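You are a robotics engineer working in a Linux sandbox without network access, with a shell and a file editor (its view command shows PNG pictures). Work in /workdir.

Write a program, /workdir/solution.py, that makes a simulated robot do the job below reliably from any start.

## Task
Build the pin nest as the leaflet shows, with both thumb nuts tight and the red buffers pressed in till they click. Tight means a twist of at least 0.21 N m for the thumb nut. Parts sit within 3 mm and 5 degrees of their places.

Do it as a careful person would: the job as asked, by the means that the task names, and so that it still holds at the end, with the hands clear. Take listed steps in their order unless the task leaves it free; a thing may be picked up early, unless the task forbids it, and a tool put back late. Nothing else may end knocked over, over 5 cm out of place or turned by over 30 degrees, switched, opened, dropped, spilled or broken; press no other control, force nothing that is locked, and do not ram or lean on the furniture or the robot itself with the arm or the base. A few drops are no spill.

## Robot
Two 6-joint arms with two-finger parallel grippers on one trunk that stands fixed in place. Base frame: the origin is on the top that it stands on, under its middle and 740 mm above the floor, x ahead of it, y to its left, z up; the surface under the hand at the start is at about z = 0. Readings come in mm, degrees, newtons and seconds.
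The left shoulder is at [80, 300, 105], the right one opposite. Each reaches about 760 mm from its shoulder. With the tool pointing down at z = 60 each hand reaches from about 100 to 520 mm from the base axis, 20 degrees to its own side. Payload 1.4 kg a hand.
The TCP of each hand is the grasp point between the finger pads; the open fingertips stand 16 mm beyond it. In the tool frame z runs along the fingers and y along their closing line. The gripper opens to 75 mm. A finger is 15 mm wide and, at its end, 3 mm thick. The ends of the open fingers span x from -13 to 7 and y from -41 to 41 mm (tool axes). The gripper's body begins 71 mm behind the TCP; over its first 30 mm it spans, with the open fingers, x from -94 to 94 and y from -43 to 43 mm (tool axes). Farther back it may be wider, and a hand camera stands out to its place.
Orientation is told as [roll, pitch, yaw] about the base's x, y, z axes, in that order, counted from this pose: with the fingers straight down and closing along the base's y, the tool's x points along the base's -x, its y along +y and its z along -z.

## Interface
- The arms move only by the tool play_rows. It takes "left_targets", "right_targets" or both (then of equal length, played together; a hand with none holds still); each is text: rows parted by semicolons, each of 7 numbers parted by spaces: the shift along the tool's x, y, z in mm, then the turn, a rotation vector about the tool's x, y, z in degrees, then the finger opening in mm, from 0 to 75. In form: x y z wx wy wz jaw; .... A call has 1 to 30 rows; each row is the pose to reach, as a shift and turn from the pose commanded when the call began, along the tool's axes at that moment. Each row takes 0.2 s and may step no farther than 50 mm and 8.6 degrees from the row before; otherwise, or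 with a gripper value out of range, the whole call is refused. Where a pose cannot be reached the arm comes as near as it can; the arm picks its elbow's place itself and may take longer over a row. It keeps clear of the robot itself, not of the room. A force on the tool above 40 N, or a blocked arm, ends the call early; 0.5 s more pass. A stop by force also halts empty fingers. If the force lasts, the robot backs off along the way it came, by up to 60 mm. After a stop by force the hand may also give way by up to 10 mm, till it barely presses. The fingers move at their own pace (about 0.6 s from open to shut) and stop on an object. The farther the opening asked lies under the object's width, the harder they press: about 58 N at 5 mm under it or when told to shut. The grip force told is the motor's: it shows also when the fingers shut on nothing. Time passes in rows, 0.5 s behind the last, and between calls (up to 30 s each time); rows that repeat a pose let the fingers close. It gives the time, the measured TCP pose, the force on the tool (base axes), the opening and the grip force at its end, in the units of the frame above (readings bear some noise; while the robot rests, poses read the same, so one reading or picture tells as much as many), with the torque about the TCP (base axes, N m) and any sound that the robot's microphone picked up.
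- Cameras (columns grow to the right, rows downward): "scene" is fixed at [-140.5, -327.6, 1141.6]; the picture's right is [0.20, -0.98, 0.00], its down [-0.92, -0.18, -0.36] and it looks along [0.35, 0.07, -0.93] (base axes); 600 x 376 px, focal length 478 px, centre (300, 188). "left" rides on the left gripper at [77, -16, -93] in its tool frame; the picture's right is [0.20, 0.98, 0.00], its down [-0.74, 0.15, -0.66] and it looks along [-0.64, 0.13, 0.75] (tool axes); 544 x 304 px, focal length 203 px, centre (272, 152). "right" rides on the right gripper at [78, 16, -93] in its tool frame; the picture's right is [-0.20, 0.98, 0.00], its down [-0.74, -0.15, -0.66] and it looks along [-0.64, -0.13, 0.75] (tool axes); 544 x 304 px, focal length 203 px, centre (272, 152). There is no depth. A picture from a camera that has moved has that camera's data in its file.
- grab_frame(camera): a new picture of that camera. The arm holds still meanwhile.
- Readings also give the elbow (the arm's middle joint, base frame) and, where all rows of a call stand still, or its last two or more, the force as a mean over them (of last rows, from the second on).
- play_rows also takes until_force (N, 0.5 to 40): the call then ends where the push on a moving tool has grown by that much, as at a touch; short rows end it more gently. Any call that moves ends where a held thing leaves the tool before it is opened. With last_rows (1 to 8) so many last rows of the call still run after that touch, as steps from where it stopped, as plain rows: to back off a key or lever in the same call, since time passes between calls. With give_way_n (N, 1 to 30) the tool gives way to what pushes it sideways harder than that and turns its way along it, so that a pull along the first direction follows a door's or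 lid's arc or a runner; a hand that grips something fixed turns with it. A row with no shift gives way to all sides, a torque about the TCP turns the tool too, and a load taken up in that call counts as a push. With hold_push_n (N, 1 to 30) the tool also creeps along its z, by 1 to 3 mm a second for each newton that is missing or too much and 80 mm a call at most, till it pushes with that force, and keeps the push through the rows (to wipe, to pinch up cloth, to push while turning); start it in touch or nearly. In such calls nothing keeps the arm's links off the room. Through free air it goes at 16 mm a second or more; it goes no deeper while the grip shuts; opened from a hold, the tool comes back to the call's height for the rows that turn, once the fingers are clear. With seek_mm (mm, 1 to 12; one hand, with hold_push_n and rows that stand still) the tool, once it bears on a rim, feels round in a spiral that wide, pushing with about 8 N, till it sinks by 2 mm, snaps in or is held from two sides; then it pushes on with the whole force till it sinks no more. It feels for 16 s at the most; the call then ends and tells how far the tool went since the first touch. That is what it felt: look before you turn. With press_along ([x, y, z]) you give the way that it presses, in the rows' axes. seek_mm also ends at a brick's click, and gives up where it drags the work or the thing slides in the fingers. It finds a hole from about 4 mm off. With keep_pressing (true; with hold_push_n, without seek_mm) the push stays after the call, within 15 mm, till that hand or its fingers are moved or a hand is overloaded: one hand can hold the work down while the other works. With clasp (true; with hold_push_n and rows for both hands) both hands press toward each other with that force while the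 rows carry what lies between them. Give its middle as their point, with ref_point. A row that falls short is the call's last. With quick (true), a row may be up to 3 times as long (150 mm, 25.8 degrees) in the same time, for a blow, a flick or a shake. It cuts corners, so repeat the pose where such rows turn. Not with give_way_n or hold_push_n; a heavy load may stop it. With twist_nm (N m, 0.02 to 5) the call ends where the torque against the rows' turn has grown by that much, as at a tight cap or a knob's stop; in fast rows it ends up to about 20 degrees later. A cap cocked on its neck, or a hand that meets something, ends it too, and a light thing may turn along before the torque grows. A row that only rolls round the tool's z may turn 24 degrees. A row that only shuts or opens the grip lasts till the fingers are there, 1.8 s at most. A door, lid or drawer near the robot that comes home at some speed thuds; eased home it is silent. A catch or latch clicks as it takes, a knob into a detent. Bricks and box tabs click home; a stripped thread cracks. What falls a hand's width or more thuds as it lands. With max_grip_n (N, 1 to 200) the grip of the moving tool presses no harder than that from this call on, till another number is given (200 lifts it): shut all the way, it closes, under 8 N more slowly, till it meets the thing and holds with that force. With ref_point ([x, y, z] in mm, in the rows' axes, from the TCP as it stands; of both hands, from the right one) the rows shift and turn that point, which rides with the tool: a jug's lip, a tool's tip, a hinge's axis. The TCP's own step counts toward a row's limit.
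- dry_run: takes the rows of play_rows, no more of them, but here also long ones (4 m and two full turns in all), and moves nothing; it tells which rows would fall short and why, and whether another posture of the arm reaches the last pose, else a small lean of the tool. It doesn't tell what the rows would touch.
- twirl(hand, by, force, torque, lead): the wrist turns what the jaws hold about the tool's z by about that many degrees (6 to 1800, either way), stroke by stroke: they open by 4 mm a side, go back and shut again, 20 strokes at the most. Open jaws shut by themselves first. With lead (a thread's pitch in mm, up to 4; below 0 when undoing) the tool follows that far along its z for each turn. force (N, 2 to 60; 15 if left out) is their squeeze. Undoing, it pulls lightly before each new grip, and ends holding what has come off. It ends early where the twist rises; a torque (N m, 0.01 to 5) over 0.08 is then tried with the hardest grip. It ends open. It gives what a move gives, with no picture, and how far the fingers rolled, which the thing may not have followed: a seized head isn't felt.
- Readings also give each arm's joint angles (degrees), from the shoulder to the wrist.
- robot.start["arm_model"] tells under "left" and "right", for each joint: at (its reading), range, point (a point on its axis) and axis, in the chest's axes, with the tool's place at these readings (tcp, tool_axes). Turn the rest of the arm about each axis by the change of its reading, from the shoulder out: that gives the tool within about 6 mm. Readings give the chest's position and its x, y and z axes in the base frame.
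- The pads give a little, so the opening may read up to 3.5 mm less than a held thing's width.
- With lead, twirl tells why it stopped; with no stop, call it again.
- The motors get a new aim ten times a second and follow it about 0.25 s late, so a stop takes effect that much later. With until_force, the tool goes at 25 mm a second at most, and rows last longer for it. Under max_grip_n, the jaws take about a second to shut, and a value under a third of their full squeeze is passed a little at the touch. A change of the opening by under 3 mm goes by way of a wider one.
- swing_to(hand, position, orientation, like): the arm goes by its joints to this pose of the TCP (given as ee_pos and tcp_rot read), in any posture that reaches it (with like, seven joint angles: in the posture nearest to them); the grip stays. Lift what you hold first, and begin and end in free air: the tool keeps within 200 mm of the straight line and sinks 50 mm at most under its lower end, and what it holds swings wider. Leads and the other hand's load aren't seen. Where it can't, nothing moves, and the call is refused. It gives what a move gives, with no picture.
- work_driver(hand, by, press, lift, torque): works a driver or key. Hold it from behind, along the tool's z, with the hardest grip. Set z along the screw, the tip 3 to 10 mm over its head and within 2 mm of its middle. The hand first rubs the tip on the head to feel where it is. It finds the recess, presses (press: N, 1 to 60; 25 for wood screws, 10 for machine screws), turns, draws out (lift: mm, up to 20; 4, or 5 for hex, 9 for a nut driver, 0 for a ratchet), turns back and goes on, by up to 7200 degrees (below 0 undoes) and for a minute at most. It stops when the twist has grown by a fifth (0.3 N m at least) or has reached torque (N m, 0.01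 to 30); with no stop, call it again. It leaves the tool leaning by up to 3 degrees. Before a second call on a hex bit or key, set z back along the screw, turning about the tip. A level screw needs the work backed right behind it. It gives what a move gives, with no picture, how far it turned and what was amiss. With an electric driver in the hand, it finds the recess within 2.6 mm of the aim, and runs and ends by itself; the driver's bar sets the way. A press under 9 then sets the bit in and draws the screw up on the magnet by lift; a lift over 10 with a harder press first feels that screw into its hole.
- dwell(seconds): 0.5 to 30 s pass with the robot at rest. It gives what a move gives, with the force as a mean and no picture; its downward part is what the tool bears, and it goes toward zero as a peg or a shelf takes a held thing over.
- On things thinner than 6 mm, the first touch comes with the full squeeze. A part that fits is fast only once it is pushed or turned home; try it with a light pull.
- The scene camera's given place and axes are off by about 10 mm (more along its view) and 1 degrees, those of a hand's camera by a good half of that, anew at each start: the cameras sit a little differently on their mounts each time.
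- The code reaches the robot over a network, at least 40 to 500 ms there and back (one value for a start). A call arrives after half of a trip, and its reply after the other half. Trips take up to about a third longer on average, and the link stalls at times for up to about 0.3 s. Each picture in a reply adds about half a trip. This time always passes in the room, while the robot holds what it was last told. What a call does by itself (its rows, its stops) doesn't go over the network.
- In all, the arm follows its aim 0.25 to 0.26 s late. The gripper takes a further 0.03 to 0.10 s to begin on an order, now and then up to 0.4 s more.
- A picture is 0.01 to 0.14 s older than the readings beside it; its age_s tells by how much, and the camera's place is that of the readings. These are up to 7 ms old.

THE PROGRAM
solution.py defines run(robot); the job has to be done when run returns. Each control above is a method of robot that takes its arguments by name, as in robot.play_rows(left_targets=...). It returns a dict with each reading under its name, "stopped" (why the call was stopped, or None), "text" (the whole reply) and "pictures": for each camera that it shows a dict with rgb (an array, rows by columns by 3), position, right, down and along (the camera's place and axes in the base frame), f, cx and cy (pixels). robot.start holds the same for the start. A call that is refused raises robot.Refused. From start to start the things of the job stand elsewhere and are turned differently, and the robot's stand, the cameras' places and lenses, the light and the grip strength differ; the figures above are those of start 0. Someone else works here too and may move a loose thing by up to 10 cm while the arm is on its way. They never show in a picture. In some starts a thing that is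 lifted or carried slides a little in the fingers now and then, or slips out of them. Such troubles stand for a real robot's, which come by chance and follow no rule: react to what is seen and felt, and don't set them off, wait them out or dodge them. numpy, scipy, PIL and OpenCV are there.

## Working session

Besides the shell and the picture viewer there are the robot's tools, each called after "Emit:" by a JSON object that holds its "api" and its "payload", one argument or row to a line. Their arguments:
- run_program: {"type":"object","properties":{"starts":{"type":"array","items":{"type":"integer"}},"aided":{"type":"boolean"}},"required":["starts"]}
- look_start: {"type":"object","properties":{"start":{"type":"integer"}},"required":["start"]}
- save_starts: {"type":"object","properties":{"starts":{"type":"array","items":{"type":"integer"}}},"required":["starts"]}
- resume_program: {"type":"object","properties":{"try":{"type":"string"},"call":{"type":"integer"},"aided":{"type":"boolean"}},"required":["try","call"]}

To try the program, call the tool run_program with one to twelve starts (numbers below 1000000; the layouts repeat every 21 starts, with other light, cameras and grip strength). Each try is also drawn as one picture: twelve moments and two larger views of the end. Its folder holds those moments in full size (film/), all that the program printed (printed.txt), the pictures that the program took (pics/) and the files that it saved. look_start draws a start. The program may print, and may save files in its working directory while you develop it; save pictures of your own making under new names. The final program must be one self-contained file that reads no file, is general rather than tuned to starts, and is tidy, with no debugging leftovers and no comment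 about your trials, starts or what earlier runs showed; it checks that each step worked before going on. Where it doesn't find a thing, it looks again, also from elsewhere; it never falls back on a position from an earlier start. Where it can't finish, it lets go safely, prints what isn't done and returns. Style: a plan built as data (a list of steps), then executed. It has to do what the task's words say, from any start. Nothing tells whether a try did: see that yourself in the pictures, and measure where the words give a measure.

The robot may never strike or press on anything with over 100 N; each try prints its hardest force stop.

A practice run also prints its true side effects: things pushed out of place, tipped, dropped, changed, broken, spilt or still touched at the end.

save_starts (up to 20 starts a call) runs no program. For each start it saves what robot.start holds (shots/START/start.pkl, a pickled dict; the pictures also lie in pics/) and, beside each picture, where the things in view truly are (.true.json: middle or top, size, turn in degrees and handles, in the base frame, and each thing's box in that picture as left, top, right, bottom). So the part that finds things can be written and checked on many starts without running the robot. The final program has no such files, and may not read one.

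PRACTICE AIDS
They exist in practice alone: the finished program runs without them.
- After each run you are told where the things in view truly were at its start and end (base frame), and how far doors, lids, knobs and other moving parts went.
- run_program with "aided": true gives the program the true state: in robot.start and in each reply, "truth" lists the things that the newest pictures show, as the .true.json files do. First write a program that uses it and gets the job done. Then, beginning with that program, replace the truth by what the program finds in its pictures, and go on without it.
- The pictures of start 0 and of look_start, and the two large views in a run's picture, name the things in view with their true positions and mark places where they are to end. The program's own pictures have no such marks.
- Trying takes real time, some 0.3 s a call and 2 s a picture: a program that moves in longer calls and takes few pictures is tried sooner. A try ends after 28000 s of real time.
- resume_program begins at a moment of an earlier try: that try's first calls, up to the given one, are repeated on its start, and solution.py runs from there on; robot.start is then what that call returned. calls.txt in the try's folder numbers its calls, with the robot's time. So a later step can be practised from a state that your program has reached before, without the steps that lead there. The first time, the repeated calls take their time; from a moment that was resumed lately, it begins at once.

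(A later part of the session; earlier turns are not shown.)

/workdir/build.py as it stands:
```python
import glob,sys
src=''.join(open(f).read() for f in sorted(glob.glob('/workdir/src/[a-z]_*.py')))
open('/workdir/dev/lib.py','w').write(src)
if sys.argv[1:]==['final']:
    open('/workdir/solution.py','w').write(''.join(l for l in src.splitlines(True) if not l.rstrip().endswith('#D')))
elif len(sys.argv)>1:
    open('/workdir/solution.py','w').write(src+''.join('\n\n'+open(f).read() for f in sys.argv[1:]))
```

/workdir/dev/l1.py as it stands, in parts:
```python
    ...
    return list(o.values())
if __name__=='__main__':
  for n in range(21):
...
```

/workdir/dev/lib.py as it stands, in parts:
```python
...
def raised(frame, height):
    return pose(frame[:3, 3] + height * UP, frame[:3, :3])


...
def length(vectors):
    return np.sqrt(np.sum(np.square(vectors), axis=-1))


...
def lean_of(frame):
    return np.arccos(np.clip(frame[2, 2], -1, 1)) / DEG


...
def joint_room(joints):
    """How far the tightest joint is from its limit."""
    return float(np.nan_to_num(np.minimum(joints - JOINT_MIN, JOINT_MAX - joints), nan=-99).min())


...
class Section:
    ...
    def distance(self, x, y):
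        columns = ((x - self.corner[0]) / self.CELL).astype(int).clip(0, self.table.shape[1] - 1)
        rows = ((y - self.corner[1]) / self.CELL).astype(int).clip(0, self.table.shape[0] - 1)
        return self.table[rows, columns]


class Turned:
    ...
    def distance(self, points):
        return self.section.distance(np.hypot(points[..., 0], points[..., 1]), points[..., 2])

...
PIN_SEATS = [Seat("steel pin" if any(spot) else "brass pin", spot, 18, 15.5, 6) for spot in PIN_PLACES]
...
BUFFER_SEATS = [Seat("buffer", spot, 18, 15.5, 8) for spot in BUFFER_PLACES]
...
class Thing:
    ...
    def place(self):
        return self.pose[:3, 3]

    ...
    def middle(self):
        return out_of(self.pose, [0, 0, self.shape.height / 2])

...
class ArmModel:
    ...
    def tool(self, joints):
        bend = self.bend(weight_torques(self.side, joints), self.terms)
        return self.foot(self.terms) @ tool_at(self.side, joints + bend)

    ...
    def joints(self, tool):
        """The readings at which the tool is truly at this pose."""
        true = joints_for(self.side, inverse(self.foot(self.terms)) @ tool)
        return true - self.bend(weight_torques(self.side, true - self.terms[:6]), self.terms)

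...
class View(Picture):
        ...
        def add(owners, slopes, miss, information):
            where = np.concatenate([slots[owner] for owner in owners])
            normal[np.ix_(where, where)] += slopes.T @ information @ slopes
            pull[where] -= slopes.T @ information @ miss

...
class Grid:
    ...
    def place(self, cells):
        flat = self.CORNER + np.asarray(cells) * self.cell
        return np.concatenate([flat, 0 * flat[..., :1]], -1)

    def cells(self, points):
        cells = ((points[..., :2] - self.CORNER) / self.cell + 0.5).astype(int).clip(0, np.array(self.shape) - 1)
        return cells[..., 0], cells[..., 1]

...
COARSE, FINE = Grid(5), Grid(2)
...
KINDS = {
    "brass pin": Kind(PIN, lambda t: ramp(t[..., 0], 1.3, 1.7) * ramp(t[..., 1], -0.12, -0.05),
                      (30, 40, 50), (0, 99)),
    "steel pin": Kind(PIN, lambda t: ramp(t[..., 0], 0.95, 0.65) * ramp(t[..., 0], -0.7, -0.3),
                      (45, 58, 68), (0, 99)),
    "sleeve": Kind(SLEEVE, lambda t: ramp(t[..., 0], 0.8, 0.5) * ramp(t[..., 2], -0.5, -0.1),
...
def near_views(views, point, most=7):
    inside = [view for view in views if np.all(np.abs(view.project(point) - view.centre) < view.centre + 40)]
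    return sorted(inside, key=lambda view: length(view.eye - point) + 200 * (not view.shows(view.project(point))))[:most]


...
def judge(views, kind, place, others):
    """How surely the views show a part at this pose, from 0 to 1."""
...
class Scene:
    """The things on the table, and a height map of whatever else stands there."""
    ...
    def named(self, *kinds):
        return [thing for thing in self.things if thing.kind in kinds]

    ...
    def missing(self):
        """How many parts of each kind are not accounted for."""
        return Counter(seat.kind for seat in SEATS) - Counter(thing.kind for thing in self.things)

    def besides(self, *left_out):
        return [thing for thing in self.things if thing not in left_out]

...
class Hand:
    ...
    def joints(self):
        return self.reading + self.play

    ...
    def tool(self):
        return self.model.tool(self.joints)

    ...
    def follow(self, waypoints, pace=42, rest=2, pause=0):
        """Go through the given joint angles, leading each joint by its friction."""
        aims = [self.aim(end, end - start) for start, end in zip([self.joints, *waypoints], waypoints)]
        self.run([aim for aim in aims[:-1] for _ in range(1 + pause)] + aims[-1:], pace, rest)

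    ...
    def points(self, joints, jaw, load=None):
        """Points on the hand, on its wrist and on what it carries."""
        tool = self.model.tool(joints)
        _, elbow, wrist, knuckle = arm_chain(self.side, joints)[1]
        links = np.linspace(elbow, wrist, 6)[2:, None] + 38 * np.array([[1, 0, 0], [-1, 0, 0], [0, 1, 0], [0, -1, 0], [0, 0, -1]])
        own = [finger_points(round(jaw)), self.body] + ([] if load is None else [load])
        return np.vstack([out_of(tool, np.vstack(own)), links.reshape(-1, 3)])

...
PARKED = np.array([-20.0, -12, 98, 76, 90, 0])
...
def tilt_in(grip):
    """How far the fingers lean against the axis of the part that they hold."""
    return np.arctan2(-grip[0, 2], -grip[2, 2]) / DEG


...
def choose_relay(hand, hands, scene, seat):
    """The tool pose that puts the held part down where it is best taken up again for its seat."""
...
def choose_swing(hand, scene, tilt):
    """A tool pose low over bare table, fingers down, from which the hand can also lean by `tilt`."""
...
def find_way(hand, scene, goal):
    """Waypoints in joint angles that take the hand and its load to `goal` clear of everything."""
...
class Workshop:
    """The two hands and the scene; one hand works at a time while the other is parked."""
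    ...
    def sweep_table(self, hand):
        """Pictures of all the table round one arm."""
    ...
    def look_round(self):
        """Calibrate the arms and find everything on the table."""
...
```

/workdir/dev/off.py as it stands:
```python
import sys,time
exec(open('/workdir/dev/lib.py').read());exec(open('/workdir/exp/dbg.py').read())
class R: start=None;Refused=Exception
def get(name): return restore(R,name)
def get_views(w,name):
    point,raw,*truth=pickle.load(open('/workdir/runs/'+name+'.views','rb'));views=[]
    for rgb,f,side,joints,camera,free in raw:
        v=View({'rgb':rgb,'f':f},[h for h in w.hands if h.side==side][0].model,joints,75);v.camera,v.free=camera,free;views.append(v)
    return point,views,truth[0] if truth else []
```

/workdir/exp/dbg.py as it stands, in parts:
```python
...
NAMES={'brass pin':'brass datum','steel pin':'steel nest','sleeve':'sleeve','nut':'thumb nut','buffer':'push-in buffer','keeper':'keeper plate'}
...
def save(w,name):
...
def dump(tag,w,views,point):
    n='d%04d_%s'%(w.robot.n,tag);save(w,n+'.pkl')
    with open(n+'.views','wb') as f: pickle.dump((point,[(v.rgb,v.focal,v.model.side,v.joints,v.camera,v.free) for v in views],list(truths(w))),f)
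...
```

```bash
cd /workdir; cat > dev/w1.py <<'E'
exec(open('/workdir/dev/off.py').read())
for name,seat in (('x0211',PIN_SEATS[4]),('x0683',BUFFER_SEATS[1]),('x0359',PIN_SEATS[6])):
    w=get('034_start47/'+name+'.pkl');hand=w.hand;scene=w.scene
    print(name,hand.name,hand.joints,hand.tool[:3,3],hand.held.kind,scene.setbacks)
    if name=='x0359':
        goal=choose_swing(hand,scene,-40*np.sign(tilt_in(hand.grip)))
    else: goal=raised(choose_relay(hand,w.hands,scene,seat),25)
    g=hand.model.joints(goal);print(' goal',goal[:3,3],g)
    load,jaw=hand.load(),max(hand.jaw,hand.opening)
    def who(j):
        p=hand.points(j,jaw,load)
        d={t.kind+str(t.place.round()):round(float(t.distance(p).min()),1) for t in scene.besides(hand.held)}
        h=scene.clutter[FINE.cells(p)];d['clutter']=np.min(np.where(h>0,p[:,2]-h,25))
        return sorted(d.items(),key=lambda k:k[1])[:2]
    for end in (hand.joints,g):
        for h in (0,25,50,75,100):
            j=hand.model.joints(raised(hand.model.tool(end),h));print('  ',h,j,round(joint_room(j)),who(j) if joint_room(j)>-50 else '')
    try: print(find_way(hand,scene,g))
    except Trouble as t: print(t)
E
python3 dev/w1.py
```

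```text
x0211 left [ 60.24  31.99  64.26  70.39  70.71 -55.88] [261.75 -88.9  111.26] steel pin 3
   relay 0 53.256363342604345 [127.27 -26.27  41.29]
 goal [127.27 -26.27  66.29] [ 79.97  15.29  97.67  69.55 106.8  107.37]
   0 [ 60.24  31.99  64.26  70.39  70.71 -55.88] 18 [('steel pin[290. -72.   6.]', 15.6), ('brass pin[254. -51.   6.]', 20.3)]
   25 [ 60.18  33.32  56.37  76.97  70.7  -55.94] 11 [('clutter', np.float64(25.0)), ('arm[ 60. 300.   0.]', 29.8)]
   50 [ 60.13  35.99  46.04  84.64  70.69 -56.  ] 3 [('clutter', np.float64(25.0)), ('arm[ 60. 300.   0.]', 29.8)]
   75 [ 60.07  42.04  29.07  95.56  70.68 -56.06] -8 [('clutter', np.float64(25.0)), ('arm[ 60. 300.   0.]', 29.8)]
   100 [nan nan nan nan nan nan] -99 
   0 [ 79.97  15.29  97.67  69.55 106.8  107.37] 11 [('mast[0. 0. 0.]', 24.0), ('clutter', np.float64(25.0))]
   25 [ 79.89  14.59  92.85  75.05 106.8  107.29] 11 [('mast[0. 0. 0.]', 24.0), ('clutter', np.float64(25.0))]
   50 [ 79.81  14.42  87.39  80.66 106.81 107.21] 7 [('mast[0. 0. 0.]', 24.0), ('clutter', np.float64(25.0))]
   75 [ 79.73  14.82  81.18  86.45 106.82 107.12] 2 [('mast[0. 0. 0.]', 24.0), ('clutter', np.float64(25.0))]
   100 [ 79.65  15.86  74.06  92.5  106.83 107.04] -4 [('mast[0. 0. 0.]', 24.0), ('clutter', np.float64(25.0))]
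the left hand finds no clear way
x0683 right [ 75.36  23.33  80.01  77.74  93.46 -91.51] [204.37  43.39 110.67] buffer 8
   relay 0 36.18255758489319 [130.18  -0.51  31.16]
 goal [130.18  -0.51  56.16] [ 66.25   5.75 114.65  57.81  84.98 105.03]
   0 [ 75.36  23.33  80.01  77.74  93.46 -91.51] 10 [('clutter', np.float64(25.0)), ('arm[ 60. 300.   0.]', 29.8)]
   25 [ 75.3   23.62  73.91  83.55  93.46 -91.56] 4 [('clutter', np.float64(25.0)), ('arm[ 60. 300.   0.]', 29.8)]
   50 [ 75.25  24.61  66.74  89.73  93.46 -91.62] -2 [('clutter', np.float64(25.0)), ('arm[ 60. 300.   0.]', 29.8)]
   75 [ 75.2   26.51  58.06  96.51  93.46 -91.67] -9 [('clutter', np.float64(25.0)), ('sleeve[255.  44.  18.]', 29.8)]
   100 [ 75.14  29.84  46.77 104.48  93.47 -91.72] -16 [('clutter', np.float64(25.0)), ('sleeve[255.  44.  18.]', 29.8)]
   0 [ 66.25   5.75 114.66  57.81  84.98 105.03] 13 [('clutter', np.float64(25.0)), ('arm[ 60. 300.   0.]', 29.8)]
   25 [ 66.19   4.41 110.27  63.54  84.98 104.97] 13 [('clutter', np.float64(25.0)), ('arm[ 60. 300.   0.]', 29.8)]
   50 [ 66.12   3.61 105.38  69.22  84.98 104.9 ] 13 [('clutter', np.float64(25.0)), ('arm[ 60. 300.   0.]', 29.8)]
   75 [ 66.06   3.35  99.97  74.9   84.98 104.84] 13 [('clutter', np.float64(25.0)), ('arm[ 60. 300.   0.]', 29.8)]
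   100 [ 65.99   3.63  93.99  80.61  84.98 104.77] 7 [('clutter', np.float64(25.0)), ('arm[ 60. 300.   0.]', 29.8)]
the right hand finds no clear way
x0359 left [ 81.85  23.73 101.95  68.04  97.26  18.4 ] [107.9   48.43  25.18] steel pin 6
 goal [130.   0.  68.] [ 69.01   4.52 111.72  61.46  89.03 110.98]
   0 [ 81.85  23.73 101.95  68.04  97.26  18.4 ] 20 [('sleeve[136.  72.   1.]', 6.4), ('mast[0. 0. 0.]', 11.0)]
   25 [81.77 21.86 98.63 73.24 97.28 18.33] 15 [('mast[0. 0. 0.]', 12.0), ('sleeve[136.  72.   1.]', 22.4)]
   50 [81.69 20.44 94.74 78.53 97.3  18.25] 9 [('mast[0. 0. 0.]', 12.0), ('clutter', np.float64(25.0))]
   75 [81.61 19.52 90.26 83.93 97.32 18.18] 4 [('mast[0. 0. 0.]', 12.0), ('clutter', np.float64(25.0))]
   100 [81.53 19.11 85.12 89.46 97.34 18.1 ] -1 [('mast[0. 0. 0.]', 12.0), ('clutter', np.float64(25.0))]
   0 [ 69.01   4.52 111.72  61.46  89.03 110.98] 7 [('clutter', np.float64(25.0)), ('mounting plate[  60. -300.    0.]', 29.8)]
   25 [ 68.92   3.56 107.    67.15  89.03 110.89] 7 [('clutter', np.float64(25.0)), ('arm[ 60. 300.   0.]', 29.8)]
   50 [ 68.83   3.13 101.76  72.81  89.03 110.8 ] 7 [('clutter', np.float64(25.0)), ('arm[ 60. 300.   0.]', 29.8)]
   75 [ 68.74   3.25  95.96  78.51  89.03 110.71] 7 [('clutter', np.float64(25.0)), ('arm[ 60. 300.   0.]', 29.8)]
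   100 [ 68.65   3.91  89.52  84.28  89.03 110.62] 4 [('clutter', np.float64(25.0)), ('arm[ 60. 300.   0.]', 29.8)]
the left hand finds no clear way
```

```bash
cd /workdir; sed -n '/steel pin 5 in its hole  t 489/,/steel pin 6 in its hole  t 583/p' runs/034_start47/printed.txt | grep -v -E "^   (trim|settle|check)|^$" | cut -c1-150; grep -h "lowered" runs/034_start4*/printed.txt
```

```text
== steel pin 5 in its hole  t 489.1 call 285 real 555
   chose 36.97578315209182 left [ 87.7  177.29  35.96] lean 0.07161551252243181 tilt -20.0 spin 0.009632881488850362
   #90 part score 0.83 seen 1.00 moved [-0.03  0.9   1.37  0.11  0.37  0.  ]
   #91 part score 0.83 seen 1.00 moved [ 1.08  0.16  0.62 -0.14  0.02  0.01]
   off by [-0.45  0.41 -0.78]
   width 27.0 49.4
   #92 held score 0.82 seen 0.58 moved [ 0.22 -0.24  0.18 -0.42 -0.43  0.1 ]
   grip [-14.01  -0.39  39.81] -22.021516947383923
   #93 held score 0.76 seen 0.59 moved [ 1.09 -0.17  0.68 -0.25 -0.59  0.09]
   #94 base score 0.85 seen 0.59 moved [ 1.16 -2.41 -1.18 -0.17 -0.16  0.17]
   foot from entry [ 0.09  0.64 68.6 ] [-0.43  0.79]
   #95 held score 0.80 seen 0.59 moved [-0.37 -0.19  0.29 -0.22  0.37  0.07]
   #96 base score 0.85 seen 0.46 moved [ 3.5  -1.75 -0.81  0.23 -0.14 -0.02]
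   foot from entry [-0.55 -1.33  6.7 ] [-0.08  0.38]
   landed [-1.27  2.31 -8.8 ]
   #97 held score 0.84 seen 0.58 moved [-0.29 -0.24  0.25 -0.28  0.42  0.1 ]
   #98 base score 0.84 seen 0.44 moved [ 3.31 -1.63 -1.59  0.23  0.07  0.2 ]
   foot from entry [ 0.3   0.04 -7.53] [-0.43 -1.58]
   lowered [-2.72  1.52  3.42] [-0.9, -6.5, 3.2] 
   #99 base score 0.83 seen 0.54 moved [ 0.71 -4.04 -0.93 -0.22 -0.26 -0.24]
   #100 seated score 0.83 seen 1.00 moved [ 0.32  0.53  3.87 -0.17  0.85 -0.  ]
steel pin 5 in its hole: the steel pin does not sit in its place
== steel pin 5 in its hole upset t 526.3 call 308 real 596
   searched [215.57 -70.41  92.25] 3 missing {}
== steel pin 5 in its hole  t 543.7 call 319 real 609
   chose -196.8864816958368 left [218.82 -70.67  43.96] lean 0.8445961769546533 tilt -1.2298673816513763e-15 spin 0.21577954439556904
   #101 part score 0.73 seen 0.96 moved [ 2.06 -1.77 -1.12 -0.23  0.05  0.01]
   #102 part score 0.82 seen 0.69 moved [ 1.06 -0.11 -1.56  0.08 -0.04  0.  ]
   off by [-0.66 -1.26  0.16]
   width 27.0 50.4
   #103 held score 0.68 seen 0.64 moved [-2.81  0.56  0.09  0.73  0.69 -0.04]
   grip [-1.48 -0.18 43.37] -0.7975534086027479
   #104 held score 0.82 seen 0.65 moved [-0.72 -0.42 -1.13 -0.1  -0.64  0.01]
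   #105 base score 0.84 seen 0.52 moved [ 2.02 -2.98 -1.57 -0.32 -0.08  0.01]
   foot from entry [-0.82  1.15 66.08] [-0.88  0.5 ]
   #106 held score 0.82 seen 0.65 moved [ 0.47  0.03 -0.04  0.01 -0.37  0.  ]
   #107 base score 0.86 seen 0.41 moved [ 4.41 -0.86 -1.04 -0.11 -0.26  0.21]
   foot from entry [ 0.34 -2.46  6.03] [-1.25  0.12]
   landed [ 0.55 -1.39  0.33]
   #108 held score 0.73 seen 0.65 moved [-0.47  0.08 -0.05  0.07  0.42  0.01]
   #109 base score 0.89 seen 0.39 moved [ 2.93 -2.07 -1.53 -0.31 -0.06  0.21]
   foot from entry [ 3.78 -2.14  0.48] [-1.69 -0.71]
   #110 held score 0.75 seen 0.65 moved [ 0.11 -0.19  0.16 -0.18 -0.04 -0.  ]
   #111 base score 0.87 seen 0.41 moved [ 2.82 -1.58 -0.57 -0.1  -0.13  0.32]
   foot from entry [ 1.57 -1.45  4.52] [-0.31 -0.01]
   landed [ -1.34   2.67 -10.02]
   #112 held score 0.69 seen 0.65 moved [ 0.41  0.42 -0.02  0.3  -0.26 -0.01]
   #113 base score 0.87 seen 0.35 moved [ 3.89 -0.83 -0.87 -0.07 -0.13  0.37]
   foot from entry [-0.04  0.59 -9.97] [ 0.28 -1.95]
   lowered [-3.39  1.6   0.01] [1.6, -7.9, 3.8] 
   #114 base score 0.88 seen 0.43 moved [ 1.61 -2.45 -1.25 -0.15 -0.17  0.01]
   #115 seated score 0.81 seen 0.93 moved [-0.12  0.03  1.43 -0.34  0.89 -0.  ]
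== steel pin 6 in its hole  t 583.8 call 349 real 653
   lowered [ 1.87  0.23 -0.25] [5.1, 1.4, 3.2] 
   lowered [0.61 0.56 1.13] [3.5, 3.7, 4.0] 
   lowered [ 1.02 -0.06  0.47] [6.5, 1.2, 3.3] 
   lowered [0.64 0.56 1.01] [4.7, 0.8, 4.1] 
   lowered [-0.62 -1.1   1.24] [4.3, -0.5, 4.6] 
   lowered [-0.93 -0.14  0.99] [2.9, -2.5, 4.4] 
   lowered [0.72 0.73 1.69] [2.8, 1.8, 5.5] 
   lowered [-0.03 -0.98 -1.78] [4.5, -3.8, 2.7] 
   lowered [ 0.69  1.12 -0.05] [6.4, 0.9, 4.2] 
   lowered [-1.67 -3.21 -1.59] [0.7, -4.1, 14.1]  snap
   lowered [ 0.74  0.66 -2.51] [3.0, 2.7, 8.9]  snap
   lowered [-2.93 -2.23  0.58] [2.9, -5.9, 2.6] 
   lowered [ 0.06  2.4  -0.73] [3.8, 6.2, 4.1] 
   lowered [-0.83  0.68  0.62] [3.5, 5.2, 4.4] 
   lowered [-2.58 -1.81  0.67] [4.3, -8.2, 4.1] 
   lowered [0.89 1.27 1.22] [4.5, 3.2, 2.0] 
   lowered [-2.72  1.52  3.42] [-0.9, -6.5, 3.2] 
   lowered [-3.39  1.6   0.01] [1.6, -7.9, 3.8] 
   lowered [-2.59  1.55  2.54] [0.4, -0.9, 4.7] 
   lowered [ 0.12 -0.1   1.24] [1.2, 3.2, 4.7] 
   lowered [-0.54  0.98 -1.1 ] [2.7, 5.7, 2.7] 
   lowered [-1.19  1.48 -0.13] [1.5, 3.1, 13.3]  snap
   lowered [-1.86 -1.4  -1.49] [1.0, 0.2, 17.5] 
   lowered [-1.98 -1.61 -2.75] [-4.4, 1.6, 24.5] 
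   lowered [-3.59  0.77 -4.72] [1.0, -1.5, 29.1] 
   lowered [-1.3  -0.73  1.93] [-5.5, 10.3, 11.8]  snap pop
```

```bash
cd /workdir; ls dev exp runs | tr '\n' ' '; echo; ls runs/034_start42 | grep -v -E "^t[0-9]+" | tr '\n' ' '; ls runs/034_start42/pics | head -5; head -c 1500 runs/034_start42/printed.txt; du -sh runs; df -h /workdir | tail -1
```

```text
dev: __pycache__ c1.py c2.py c3.py f1.py f2.py fit1.pkl fit2.pkl geo0.py kin.py l1.py lib.py log.sh m1.py m2.py m3.py m4.pkl m4.py m5.py m6.py m7.py m8.py m9.py mc.py mont.py off.py p1.py p2.py probe.pkl src_029 src_032 sum.sh t1.py t10.py t11.py t12.py t2.py t3.py t4.py t5.py t6.py t7.py t8.py t9.py u.py v0.py w1.py  exp: dbg.py e1.py e10.py e11.py e12.py e13.py e14.py e15.py e2.py e3.py e4.py e5.py e6.py e7.py e8.py e9.py short.py  runs: 003_start7 004_start7 005_start16 005_start5 006_start21 006_start22 006_start23 006_start24 007_start16 008_start16 009_start16 010_start16 011_start16 012_start16 013_start16 014_start16 015_start16 015_start5 016_start5 017_start1 017_start2 018_start1 019_start1 020_start1 021_start1 021_start5 022_start5 023_start1 024_start1 025_start1 026_start1 027_start1 028_start1 029_start1 030_start16 030_start25 031_start16 032_start16 033_start1 034_start42 034_start47 
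c0074.pkl c0098.pkl c0120.pkl c0141.pkl c0163.pkl c0190.pkl c0213.pkl c0242.pkl c0262.pkl c0289.pkl c0308.pkl c0320.pkl c0382.pkl c0405.pkl c0428.pkl c0446.pkl c0489.pkl c0507.pkl c0554.pkl c0574.pkl c0580.pkl c0602.pkl c0608.pkl calls.txt d0163_search.pkl d0163_search.views d0213_search.pkl d0213_search.views d0262_search.pkl d0262_search.views d0320_search.pkl d0320_search.views d0331_search.pkl d0331_search.views d0357_sweep.pkl d0357_sweep.views d0382_sweep.pkl d0382_sweep.views film film.png pics printed.txt s0.pkl solution.py x0152.pkl x0202.pkl x0254.pkl x0308.pkl x0320.pkl 000_left.json
000_left.png
000_right.json
000_right.png
000_scene.json
   check keeper [ 407.69 -599.01   19.99] 4 0.92 [ 0.13 -0.1  -0.19]
base [ 304. -300.    9.] 0; keeper [ 408. -599.   20.] 0; holder [293. -40.   9.] 0; stud [ 304. -395.   33.] 0; stud [ 303. -205.   33.] 0; plate rest [ 408. -599.    7.] 0; brass pin [156.  20.  37.] 0; steel pin [ 456. -311.   35.] 0; steel pin [ 425. -148.   34.] 0; steel pin [443.  30.  35.] 0; steel pin [ 104. -142.   37.] 0; steel pin [ 166. -214.   36.] 0; steel pin [273. 107.  35.] 0; sleeve [ 170. -420.    7.] 0; nut [ 164. -349.    9.] 0; nut [ 133. -466.    9.] 0; buffer [ 268. -697.   14.] 0; buffer [  54. -696.   15.] 0; sleeve [263. 499.  10.] 92; missing {}

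== brass pin in the middle hole  t 84.8 call 52 real 123
   chose 13.451128019300086 right [156.48  19.57  36.65] lean 0.3128122092156034 tilt -1.3177121441290414e-17 spin 0.2638897761081187
   #1 part score 0.71 seen 1.00 moved [ 2.23 -1.38 -0.5   0.02  0.03 -0.01]
   settle [3.33 0.53 0.25] [-0.22  0.23 -0.4   0.11  0.32 -1.1 ]
   #2 part score 0.74 seen 1.00 moved [-2.46  0.7  -0.83 -0.12  0.03  0.04]
   trim [-0.8   0.06] [-0.68  0.68 -0.78  0.78]
   trim [0.07 0.2 ] [-0.79  0.64 -0.78  0.78]
   off by [0.02 0.43 1.56]
   width 26.7 58.2
   #3 held score 0.79 seen 0.67 moved [0.11 0.53 0.06 0.18 0.51 0.  ]
   grip [-0.82 -0.12 44.72] -0.44677355830741206
   #4 held score 0.79 seen 0.67 moved [-0.18  0.1   0.29  0.06 -0.12  0.  ]
   #5 base score 0.84 seen 0.69 moved [-0.65  1.67  0.8   0.13  0.12  0.53]
   foot from entry [-0.92 -2.151.9G	runs
/dev/vda        252G  3.5G   78G   5% /
```

```bash
cd /workdir; cat > exp/e16.py <<'E'
class Tape:
    def __init__(s,robot): s.r,s.start,s.Refused,s.tape=robot,robot.start,robot.Refused,[]
    def __getattr__(s,name):
        f=getattr(s.r,name)
        def g(**k):
            r=f(**k);s.tape.append(dict(r));return r
        return g
def run(robot):
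    t=Tape(robot);w=Workshop(t)
    for hand in w.hands: hand.follow([np.array([hand.joints[0], -5, 90, 78, 90, 0]), PARKED], rest=0)
    for hand in w.hands: w.sweep_table(hand)
    pickle.dump((dict(robot.start),t.tape),open('tape.pkl','wb'))
E
python3 build.py exp/dbg.py exp/e16.py
```

```text
(no output)
```

Emit:
{"api": "run_program", "payload": {
  "starts": [63,69,71,72,73,74],
  "aided": true
}}

```text
start 63: the program ran to its end; ended at 88 s after 52 calls; force stops 0; side effects: none; picture: runs/035_start63/film.png
truly, at the start (base frame, mm): brass datum pin middle [163.0, 20.0, 35.0], turned -61.0 degrees; steel nest pin middle [462.0, -312.0, 35.0], turned -5.0 degrees; steel nest pin middle [172.0, -214.0, 35.0], turned 73.0 degrees; steel nest pin middle [431.0, -149.0, 35.0], turned 172.0 degrees; steel nest pin middle [280.0, 107.0, 35.0], turned 86.0 degrees; steel nest pin middle [451.0, 29.0, 35.0], turned -103.0 degrees; keeper plate middle [413.0, -600.0, 20.0], turned -92.0 degrees; spacer sleeve middle [64.0, -455.0, 6.0], turned -99.0 degrees; spacer sleeve middle [176.0, -419.0, 6.0], turned 8.0 degrees; thumb nut middle [170.0, -349.0, 8.0], turned -1.0 degrees; push-in buffer middle [272.0, -695.0, 15.0], turned 123.0 degrees; thumb nut middle [138.0, -465.0, 8.0], turned 83.0 degrees; push-in buffer middle [58.0, -693.0, 15.0], turned 15.0 degrees; window cover middle [385.0, 330.0, 8.0], turned -90.0 degrees; white light module middle [350.0, 215.0, 15.0], turned -90.0 degrees; nest base middle [310.0, -300.0, 24.0], turned -90.0 degrees
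truly, at the end (base frame, mm): brass datum pin middle [163.0, 20.0, 35.0], turned -61.0 degrees; steel nest pin middle [462.0, -312.0, 35.0], turned -5.0 degrees; steel nest pin middle [110.0, -142.0, 35.0], turned 127.0 degrees; steel nest pin middle [172.0, -214.0, 35.0], turned 73.0 degrees; steel nest pin middle [431.0, -149.0, 35.0], turned 172.0 degrees; steel nest pin middle [280.0, 107.0, 35.0], turned 86.0 degrees; steel nest pin middle [451.0, 29.0, 35.0], turned -103.0 degrees; keeper plate middle [413.0, -600.0, 20.0], turned -92.0 degrees; spacer sleeve middle [64.0, -455.0, 6.0], turned -99.0 degrees; spacer sleeve middle [176.0, -419.0, 6.0], turned 8.0 degrees; thumb nut middle [170.0, -349.0, 8.0], turned -1.0 degrees; push-in buffer middle [272.0, -695.0, 15.0], turned 123.0 degrees; thumb nut middle [138.0, -465.0, 8.0], turned 83.0 degrees; push-in buffer middle [58.0, -693.0, 15.0], turned 15.0 degrees; ring light housing middle [240.0, 330.0, 14.0], turned -90.0 degrees; nest base middle [310.0, -300.0, 24.0], turned -90.0 degrees

start 69: the program ran to its end; ended at 86 s after 52 calls; force stops 0; side effects: none; picture: runs/035_start69/film.png
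truly, at the start (base frame, mm): brass datum pin middle [223.0, 155.0, 35.0], turned -178.0 degrees; steel nest pin middle [416.0, 106.0, 35.0], turned -124.0 degrees; steel nest pin middle [480.0, 341.0, 35.0], turned 146.0 degrees; steel nest pin middle [455.0, 279.0, 35.0], turned -6.0 degrees; steel nest pin middle [122.0, 174.0, 35.0], turned -124.0 degrees; steel nest pin middle [192.0, 98.0, 35.0], turned 173.0 degrees; steel nest pin middle [428.0, -88.0, 35.0], turned 118.0 degrees; keeper plate middle [382.0, -245.0, 20.0], turned -92.0 degrees; spacer sleeve middle [460.0, -191.0, 6.0], turned 160.0 degrees; spacer sleeve middle [198.0, -403.0, 6.0], turned -14.0 degrees; thumb nut middle [216.0, -150.0, 8.0], turned 49.0 degrees; push-in buffer middle [292.0, -241.0, 15.0], turned -176.0 degrees; thumb nut middle [151.0, -37.0, 8.0], turned -28.0 degrees; push-in buffer middle [273.0, -174.0, 15.0], turned 43.0 degrees; plate rest middle [382.0, -245.0, 8.0], turned -92.0 degrees; pin holder middle [300.0, 260.0, 9.0], turned -90.0 degrees
truly, at the end (base frame, mm): brass datum pin middle [223.0, 155.0, 35.0], turned -178.0 degrees; steel nest pin middle [416.0, 106.0, 35.0], turned -124.0 degrees; steel nest pin middle [480.0, 341.0, 35.0], turned 146.0 degrees; steel nest pin middle [455.0, 279.0, 35.0], turned -6.0 degrees; steel nest pin middle [122.0, 174.0, 35.0], turned -124.0 degrees; steel nest pin middle [192.0, 98.0, 35.0], turned 173.0 degrees; steel nest pin middle [428.0, -88.0, 35.0], turned 118.0 degrees; keeper plate middle [382.0, -245.0, 20.0], turned -92.0 degrees; spacer sleeve middle [460.0, -191.0, 6.0], turned 160.0 degrees; thumb nut middle [216.0, -150.0, 8.0], turned 49.0 degrees; push-in buffer middle [292.0, -241.0,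 15.0], turned -176.0 degrees; thumb nut middle [151.0, -37.0, 8.0], turned -28.0 degrees; push-in buffer middle [273.0, -174.0, 15.0], turned 43.0 degrees; buffer holder middle [245.0, -335.0, 8.0], turned -90.0 degrees; white light module middle [300.0, 465.0, 15.0], turned -90.0 degrees; module holder middle [300.0, 490.0, 5.0], turned -90.0 degrees

start 71: the program ran to its end; ended at 92 s after 52 calls; force stops 0; side effects: none; picture: runs/035_start71/film.png
truly, at the start (base frame, mm): brass datum pin middle [429.0, 268.0, 35.0], turned 95.0 degrees; steel nest pin middle [134.0, 139.0, 35.0], turned -114.0 degrees; steel nest pin middle [428.0, 356.0, 35.0], turned -142.0 degrees; steel nest pin middle [103.0, 575.0, 35.0], turned -172.0 degrees; steel nest pin middle [189.0, 255.0, 35.0], turned -138.0 degrees; steel nest pin middle [425.0, 108.0, 35.0], turned 10.0 degrees; keeper plate middle [389.0, -63.0, 20.0], turned -100.0 degrees; spacer sleeve middle [152.0, -141.0, 6.0], turned 111.0 degrees; spacer sleeve middle [449.0, 175.0, 6.0], turned -161.0 degrees; thumb nut middle [165.0, -27.0, 8.0], turned -14.0 degrees; push-in buffer middle [63.0, 167.0, 15.0], turned -57.0 degrees; thumb nut middle [263.0, -10.0, 8.0], turned 57.0 degrees; push-in buffer middle [201.0, 137.0, 15.0], turned 36.0 degrees; nest base middle [310.0, 200.0, 24.0], turned -90.0 degrees; leaflet middle [591.0, 248.0, 133.0], turned -89.0 degrees; pin holder middle [300.0, 460.0, 9.0], turned -90.0 degrees
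truly, at the end (base frame, mm): brass datum pin middle [429.0, 268.0, 35.0], turned 95.0 degrees; steel nest pin middle [134.0, 139.0, 35.0], turned -114.0 degrees; steel nest pin middle [428.0, 356.0, 35.0], turned -142.0 degrees; steel nest pin middle [103.0, 575.0, 35.0], turned -172.0 degrees; steel nest pin middle [189.0, 255.0, 35.0], turned -138.0 degrees; steel nest pin middle [425.0, 108.0, 35.0], turned 10.0 degrees; keeper plate middle [389.0, -63.0, 20.0], turned -100.0 degrees; spacer sleeve middle [152.0, -141.0, 6.0], turned 111.0 degrees; spacer sleeve middle [449.0, 175.0, 6.0], turned -161.0 degrees; thumb nut middle [165.0, -27.0, 8.0], turned -14.0 degrees; push-in buffer middle [63.0, 167.0, 15.0], turned -57.0 degrees; thumb nut middle [263.0, -10.0, 8.0], turned 57.0 degrees; push-in buffer middle [201.0, 137.0, 15.0], turned 36.0 degrees; pin holder middle [300.0, 460.0, 9.0], turned -90.0 degrees; green cap box middle [180.0, -540.0, 22.0], turned -85.0 degrees; nest base middle [310.0, 200.0, 24.0], turned -90.0 degrees

start 72: the program ran to its end; ended at 103 s after 52 calls; force stops 0; side effects: none; picture: runs/035_start72/film.png
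truly, at the start (base frame, mm): brass datum pin middle [178.0, 168.0, 35.0], turned 39.0 degrees; steel nest pin middle [103.0, -103.0, 35.0], turned -73.0 degrees; steel nest pin middle [141.0, -182.0, 35.0], turned -2.0 degrees; steel nest pin middle [434.0, 16.0, 35.0], turned -60.0 degrees; steel nest pin middle [306.0, 198.0, 35.0], turned -146.0 degrees; steel nest pin middle [164.0, -89.0, 35.0], turned -166.0 degrees; steel nest pin middle [420.0, -97.0, 35.0], turned -66.0 degrees; keeper plate middle [392.0, -458.0, 20.0], turned -91.0 degrees; spacer sleeve middle [411.0, -301.0, 6.0], turned 163.0 degrees; spacer sleeve middle [420.0, -341.0, 6.0], turned -82.0 degrees; thumb nut middle [68.0, -550.0, 8.0], turned -46.0 degrees; push-in buffer middle [453.0, -166.0, 15.0], turned 174.0 degrees; thumb nut middle [294.0, -472.0, 8.0], turned 119.0 degrees; white light module middle [350.0, 315.0, 15.0], turned -90.0 degrees; red light module middle [350.0, 265.0, 15.0], turned -90.0 degrees; red light module middle [300.0, 315.0, 15.0], turned -90.0 degrees
truly, at the end (base frame, mm): brass datum pin middle [178.0, 168.0, 35.0], turned 39.0 degrees; steel nest pin middle [103.0, -103.0, 35.0], turned -73.0 degrees; steel nest pin middle [141.0, -182.0, 35.0], turned -2.0 degrees; steel nest pin middle [434.0, 16.0, 35.0], turned -60.0 degrees; steel nest pin middle [306.0, 198.0, 35.0], turned -146.0 degrees; steel nest pin middle [164.0, -89.0, 35.0], turned -166.0 degrees; steel nest pin middle [420.0, -97.0, 35.0], turned -66.0 degrees; keeper plate middle [392.0, -458.0, 20.0], turned -91.0 degrees; spacer sleeve middle [411.0, -301.0, 6.0], turned 163.0 degrees; spacer sleeve middle [420.0, -341.0, 6.0], turned -82.0 degrees; thumb nut middle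 [68.0, -550.0, 8.0], turned -46.0 degrees; push-in buffer middle [453.0, -166.0, 15.0], turned 174.0 degrees; thumb nut middle [294.0, -472.0, 8.0], turned 119.0 degrees; red light module middle [300.0, 315.0, 15.0], turned -90.0 degrees; red light module middle [250.0, 315.0, 15.0], turned -90.0 degrees; ring light housing middle [240.0, 430.0, 14.0], turned -90.0 degrees

start 73: the program ran to its end; ended at 93 s after 52 calls; force stops 0; side effects: none; picture: runs/035_start73/film.png
truly, at the start (base frame, mm): brass datum pin middle [503.0, 114.0, 16.0], turned -83.0 degrees; steel nest pin middle [158.0, 50.0, 35.0], turned 78.0 degrees; steel nest pin middle [209.0, 201.0, 35.0], turned 110.0 degrees; steel nest pin middle [426.0, 12.0, 35.0], turned -156.0 degrees; steel nest pin middle [189.0, -33.0, 35.0], turned -56.0 degrees; steel nest pin middle [421.0, 288.0, 35.0], turned -126.0 degrees; steel nest pin middle [107.0, -32.0, 35.0], turned 99.0 degrees; keeper plate middle [378.0, -369.0, 20.0], turned -94.0 degrees; spacer sleeve middle [282.0, -311.0, 6.0], turned 73.0 degrees; spacer sleeve middle [78.0, -172.0, 6.0], turned -117.0 degrees; thumb nut middle [276.0, -252.0, 8.0], turned -135.0 degrees; push-in buffer middle [189.0, -286.0, 15.0], turned 74.0 degrees; red light module middle [350.0, 365.0, 15.0], turned -90.0 degrees; plate rest middle [378.0, -369.0, 8.0], turned -94.0 degrees; white light module middle [300.0, 365.0, 15.0], turned -90.0 degrees; white light module middle [350.0, 415.0, 15.0], turned -90.0 degrees
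truly, at the end (base frame, mm): brass datum pin middle [503.0, 114.0, 16.0], turned -83.0 degrees; steel nest pin middle [158.0, 50.0, 35.0], turned 78.0 degrees; steel nest pin middle [209.0, 201.0, 35.0], turned 110.0 degrees; steel nest pin middle [426.0, 12.0, 35.0], turned -156.0 degrees; steel nest pin middle [189.0, -33.0, 35.0], turned -56.0 degrees; steel nest pin middle [107.0, -32.0, 35.0], turned 99.0 degrees; keeper plate middle [378.0, -369.0, 20.0], turned -94.0 degrees; spacer sleeve middle [282.0, -311.0, 6.0], turned 73.0 degrees; spacer sleeve middle [78.0, -172.0, 6.0], turned -117.0 degrees; thumb nut middle [276.0, -252.0, 8.0], turned -135.0 degrees; push-in buffer middle [537.0, -407.0, 15.0], turned 90.0 degrees; push-in buffer middle [189.0, -286.0, 15.0], turned 74.0 degrees; white light module middle [300.0, 365.0, 15.0], turned -90.0 degrees; red light module middle [250.0, 365.0, 15.0], turned -90.0 degrees; module holder middle [300.0, 390.0, 5.0], turned -90.0 degrees; red light module middle [350.0, 365.0, 15.0], turned -90.0 degrees

start 74: the program ran to its end; ended at 93 s after 52 calls; force stops 0; side effects: none; picture: runs/035_start74/film.png
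truly, at the start (base frame, mm): brass datum pin middle [173.0, 234.0, 35.0], turned 85.0 degrees; steel nest pin middle [117.0, 171.0, 35.0], turned 169.0 degrees; steel nest pin middle [252.0, 390.0, 35.0], turned -128.0 degrees; steel nest pin middle [145.0, 94.0, 35.0], turned -165.0 degrees; steel nest pin middle [479.0, 349.0, 35.0], turned 15.0 degrees; steel nest pin middle [119.0, 400.0, 35.0], turned -63.0 degrees; steel nest pin middle [436.0, 118.0, 35.0], turned -116.0 degrees; keeper plate middle [406.0, -284.0, 20.0], turned -86.0 degrees; spacer sleeve middle [202.0, -7.0, 6.0], turned -155.0 degrees; spacer sleeve middle [187.0, -147.0, 6.0], turned 58.0 degrees; thumb nut middle [191.0, -252.0, 8.0], turned -37.0 degrees; push-in buffer middle [110.0, -3.0, 15.0], turned -44.0 degrees; thumb nut middle [269.0, -178.0, 8.0], turned -174.0 degrees; push-in buffer middle [92.0, -112.0, 15.0], turned -63.0 degrees; plate rest middle [406.0, -284.0, 8.0], turned -86.0 degrees; pin holder middle [300.0, 260.0, 9.0], turned -90.0 degrees
truly, at the end (base frame, mm): brass datum pin middle [173.0, 234.0, 35.0], turned 85.0 degrees; steel nest pin middle [117.0, 171.0, 35.0], turned 169.0 degrees; steel nest pin middle [252.0, 390.0, 35.0], turned -128.0 degrees; steel nest pin middle [119.0, 400.0, 35.0], turned -63.0 degrees; steel nest pin middle [436.0, 118.0, 35.0], turned -116.0 degrees; keeper plate middle [406.0, -284.0, 20.0], turned -86.0 degrees; spacer sleeve middle [202.0, -7.0, 6.0], turned -155.0 degrees; spacer sleeve middle [187.0, -147.0, 6.0], turned 58.0 degrees; thumb nut middle [191.0, -252.0, 8.0], turned -37.0 degrees; push-in buffer middle [110.0, -3.0, 15.0], turned -44.0 degrees; thumb nut middle [269.0, -178.0, 8.0], turned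 -174.0 degrees; push-in buffer middle [92.0, -112.0, 15.0], turned -63.0 degrees; buffer holder middle [245.0, -335.0, 8.0], turned -90.0 degrees; white light module middle [300.0, 465.0, 15.0], turned -90.0 degrees; red light module middle [250.0, 465.0, 15.0], turned -90.0 degrees; red light module middle [350.0, 465.0, 15.0], turned -90.0 degrees
```

```bash
cd /workdir; cat > dev/s1.py <<'E'
import glob,json
exec(open('/workdir/dev/off.py').read())
class Replay:
    Refused=Exception
    def __init__(s,path): s.start,s.tape=pickle.load(open(path,'rb'));s.k=0;s.n=0
    def __getattr__(s,name):
        def g(**k): s.k+=1;return s.tape[s.k-1]
        return g
def truth_of(r): return list({(t['name'],*t['centre']):t for rep in [r.start,*r.tape] for t in rep.get('truth') or []}.values())
def survey(run):
    r=Replay('/workdir/runs/%s/tape.pkl'%run);w=Workshop(r);keep={}
    old=Scene.take_stock
    def ts(s,views,*a): keep['views']=views;return old(s,views,*a)
    Scene.take_stock=ts
    so=sys.stdout;sys.stdout=io.StringIO()
    try: w.look_round()
    finally: sys.stdout=so;Scene.take_stock=old
    return w,keep['views'],truth_of(r)
def report(run,w,views,truth):
    base=[t for t in truth if t['name']=='nest base'][0];off=(w.scene.base.place-base['centre'])*[1,1,0];out=[];used=set();low=[]
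    for kind,name in NAMES.items():
        for t in truth:
            if name in t['name']:
                o=min(w.scene.named(kind),key=lambda o:length(o.middle-off-t['centre']),default=None)
                d=999 if o is None else length(o.middle-off-t['centre'])
                if d>14: out.append('MISSED %s %s tilt %s'%(kind,t['centre'],t.get('tilt')))
                else:
                    used.add(id(o))
                    if kind in KINDS: low.append((round(judge(near_views(views,o.place),KINDS[kind],o.pose,w.scene.besides(o)),2),kind,round(d)))
    for o in w.scene.named(*NAMES):
        if id(o) not in used: out.append('FALSE %s %s lean %.0f'%(o.kind,o.middle.round(),lean_of(o.pose)))
    print(run,'off',off.round(),'missing',dict(w.scene.missing()),out,'lowest',sorted(low)[:3],'far',max(l[2] for l in low),flush=True)
if __name__=='__main__':
    for run in sys.argv[1:]:
        t=time.time();w,views,truth=survey(run);report(run,w,views,truth);w.robot.n=52;save(w,'/workdir/runs/%s/s0.pkl'%run)
E
(python3 dev/s1.py 035_start63 035_start69 035_start71 > v/s1a.txt 2>&1 &) ; python3 dev/s1.py 035_start72 035_start73 035_start74 > v/s1b.txt 2>&1; sleep 5; cat v/s1a.txt v/s1b.txt
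```

```text
035_start63 off [-8. -0. -0.] missing {} ['MISSED sleeve [64.0, -455.0, 6.0] tilt 0', 'FALSE sleeve [499. 690.   8.] lean 92'] lowest [(0.69, 'steel pin', 1), (0.7, 'steel pin', 2), (0.71, 'buffer', 1)] far 2
035_start69 off [ 4. -0. -0.] missing {} [] lowest [(0.67, 'steel pin', 1), (0.69, 'steel pin', 0), (0.7, 'steel pin', 0)] far 2
035_start72 off [-16.  -1.  -0.] missing {} [] lowest [(0.65, 'steel pin', 3), (0.66, 'steel pin', 4), (0.67, 'steel pin', 8)] far 8
035_start73 off [-6. -1. -0.] missing {} [] lowest [(0.71, 'steel pin', 2), (0.72, 'steel pin', 0), (0.73, 'brass pin', 1)] far 3
035_start74 off [ 6. -2. -0.] missing {} [] lowest [(0.69, 'steel pin', 2), (0.7, 'steel pin', 0), (0.72, 'steel pin', 2)] far 3
```

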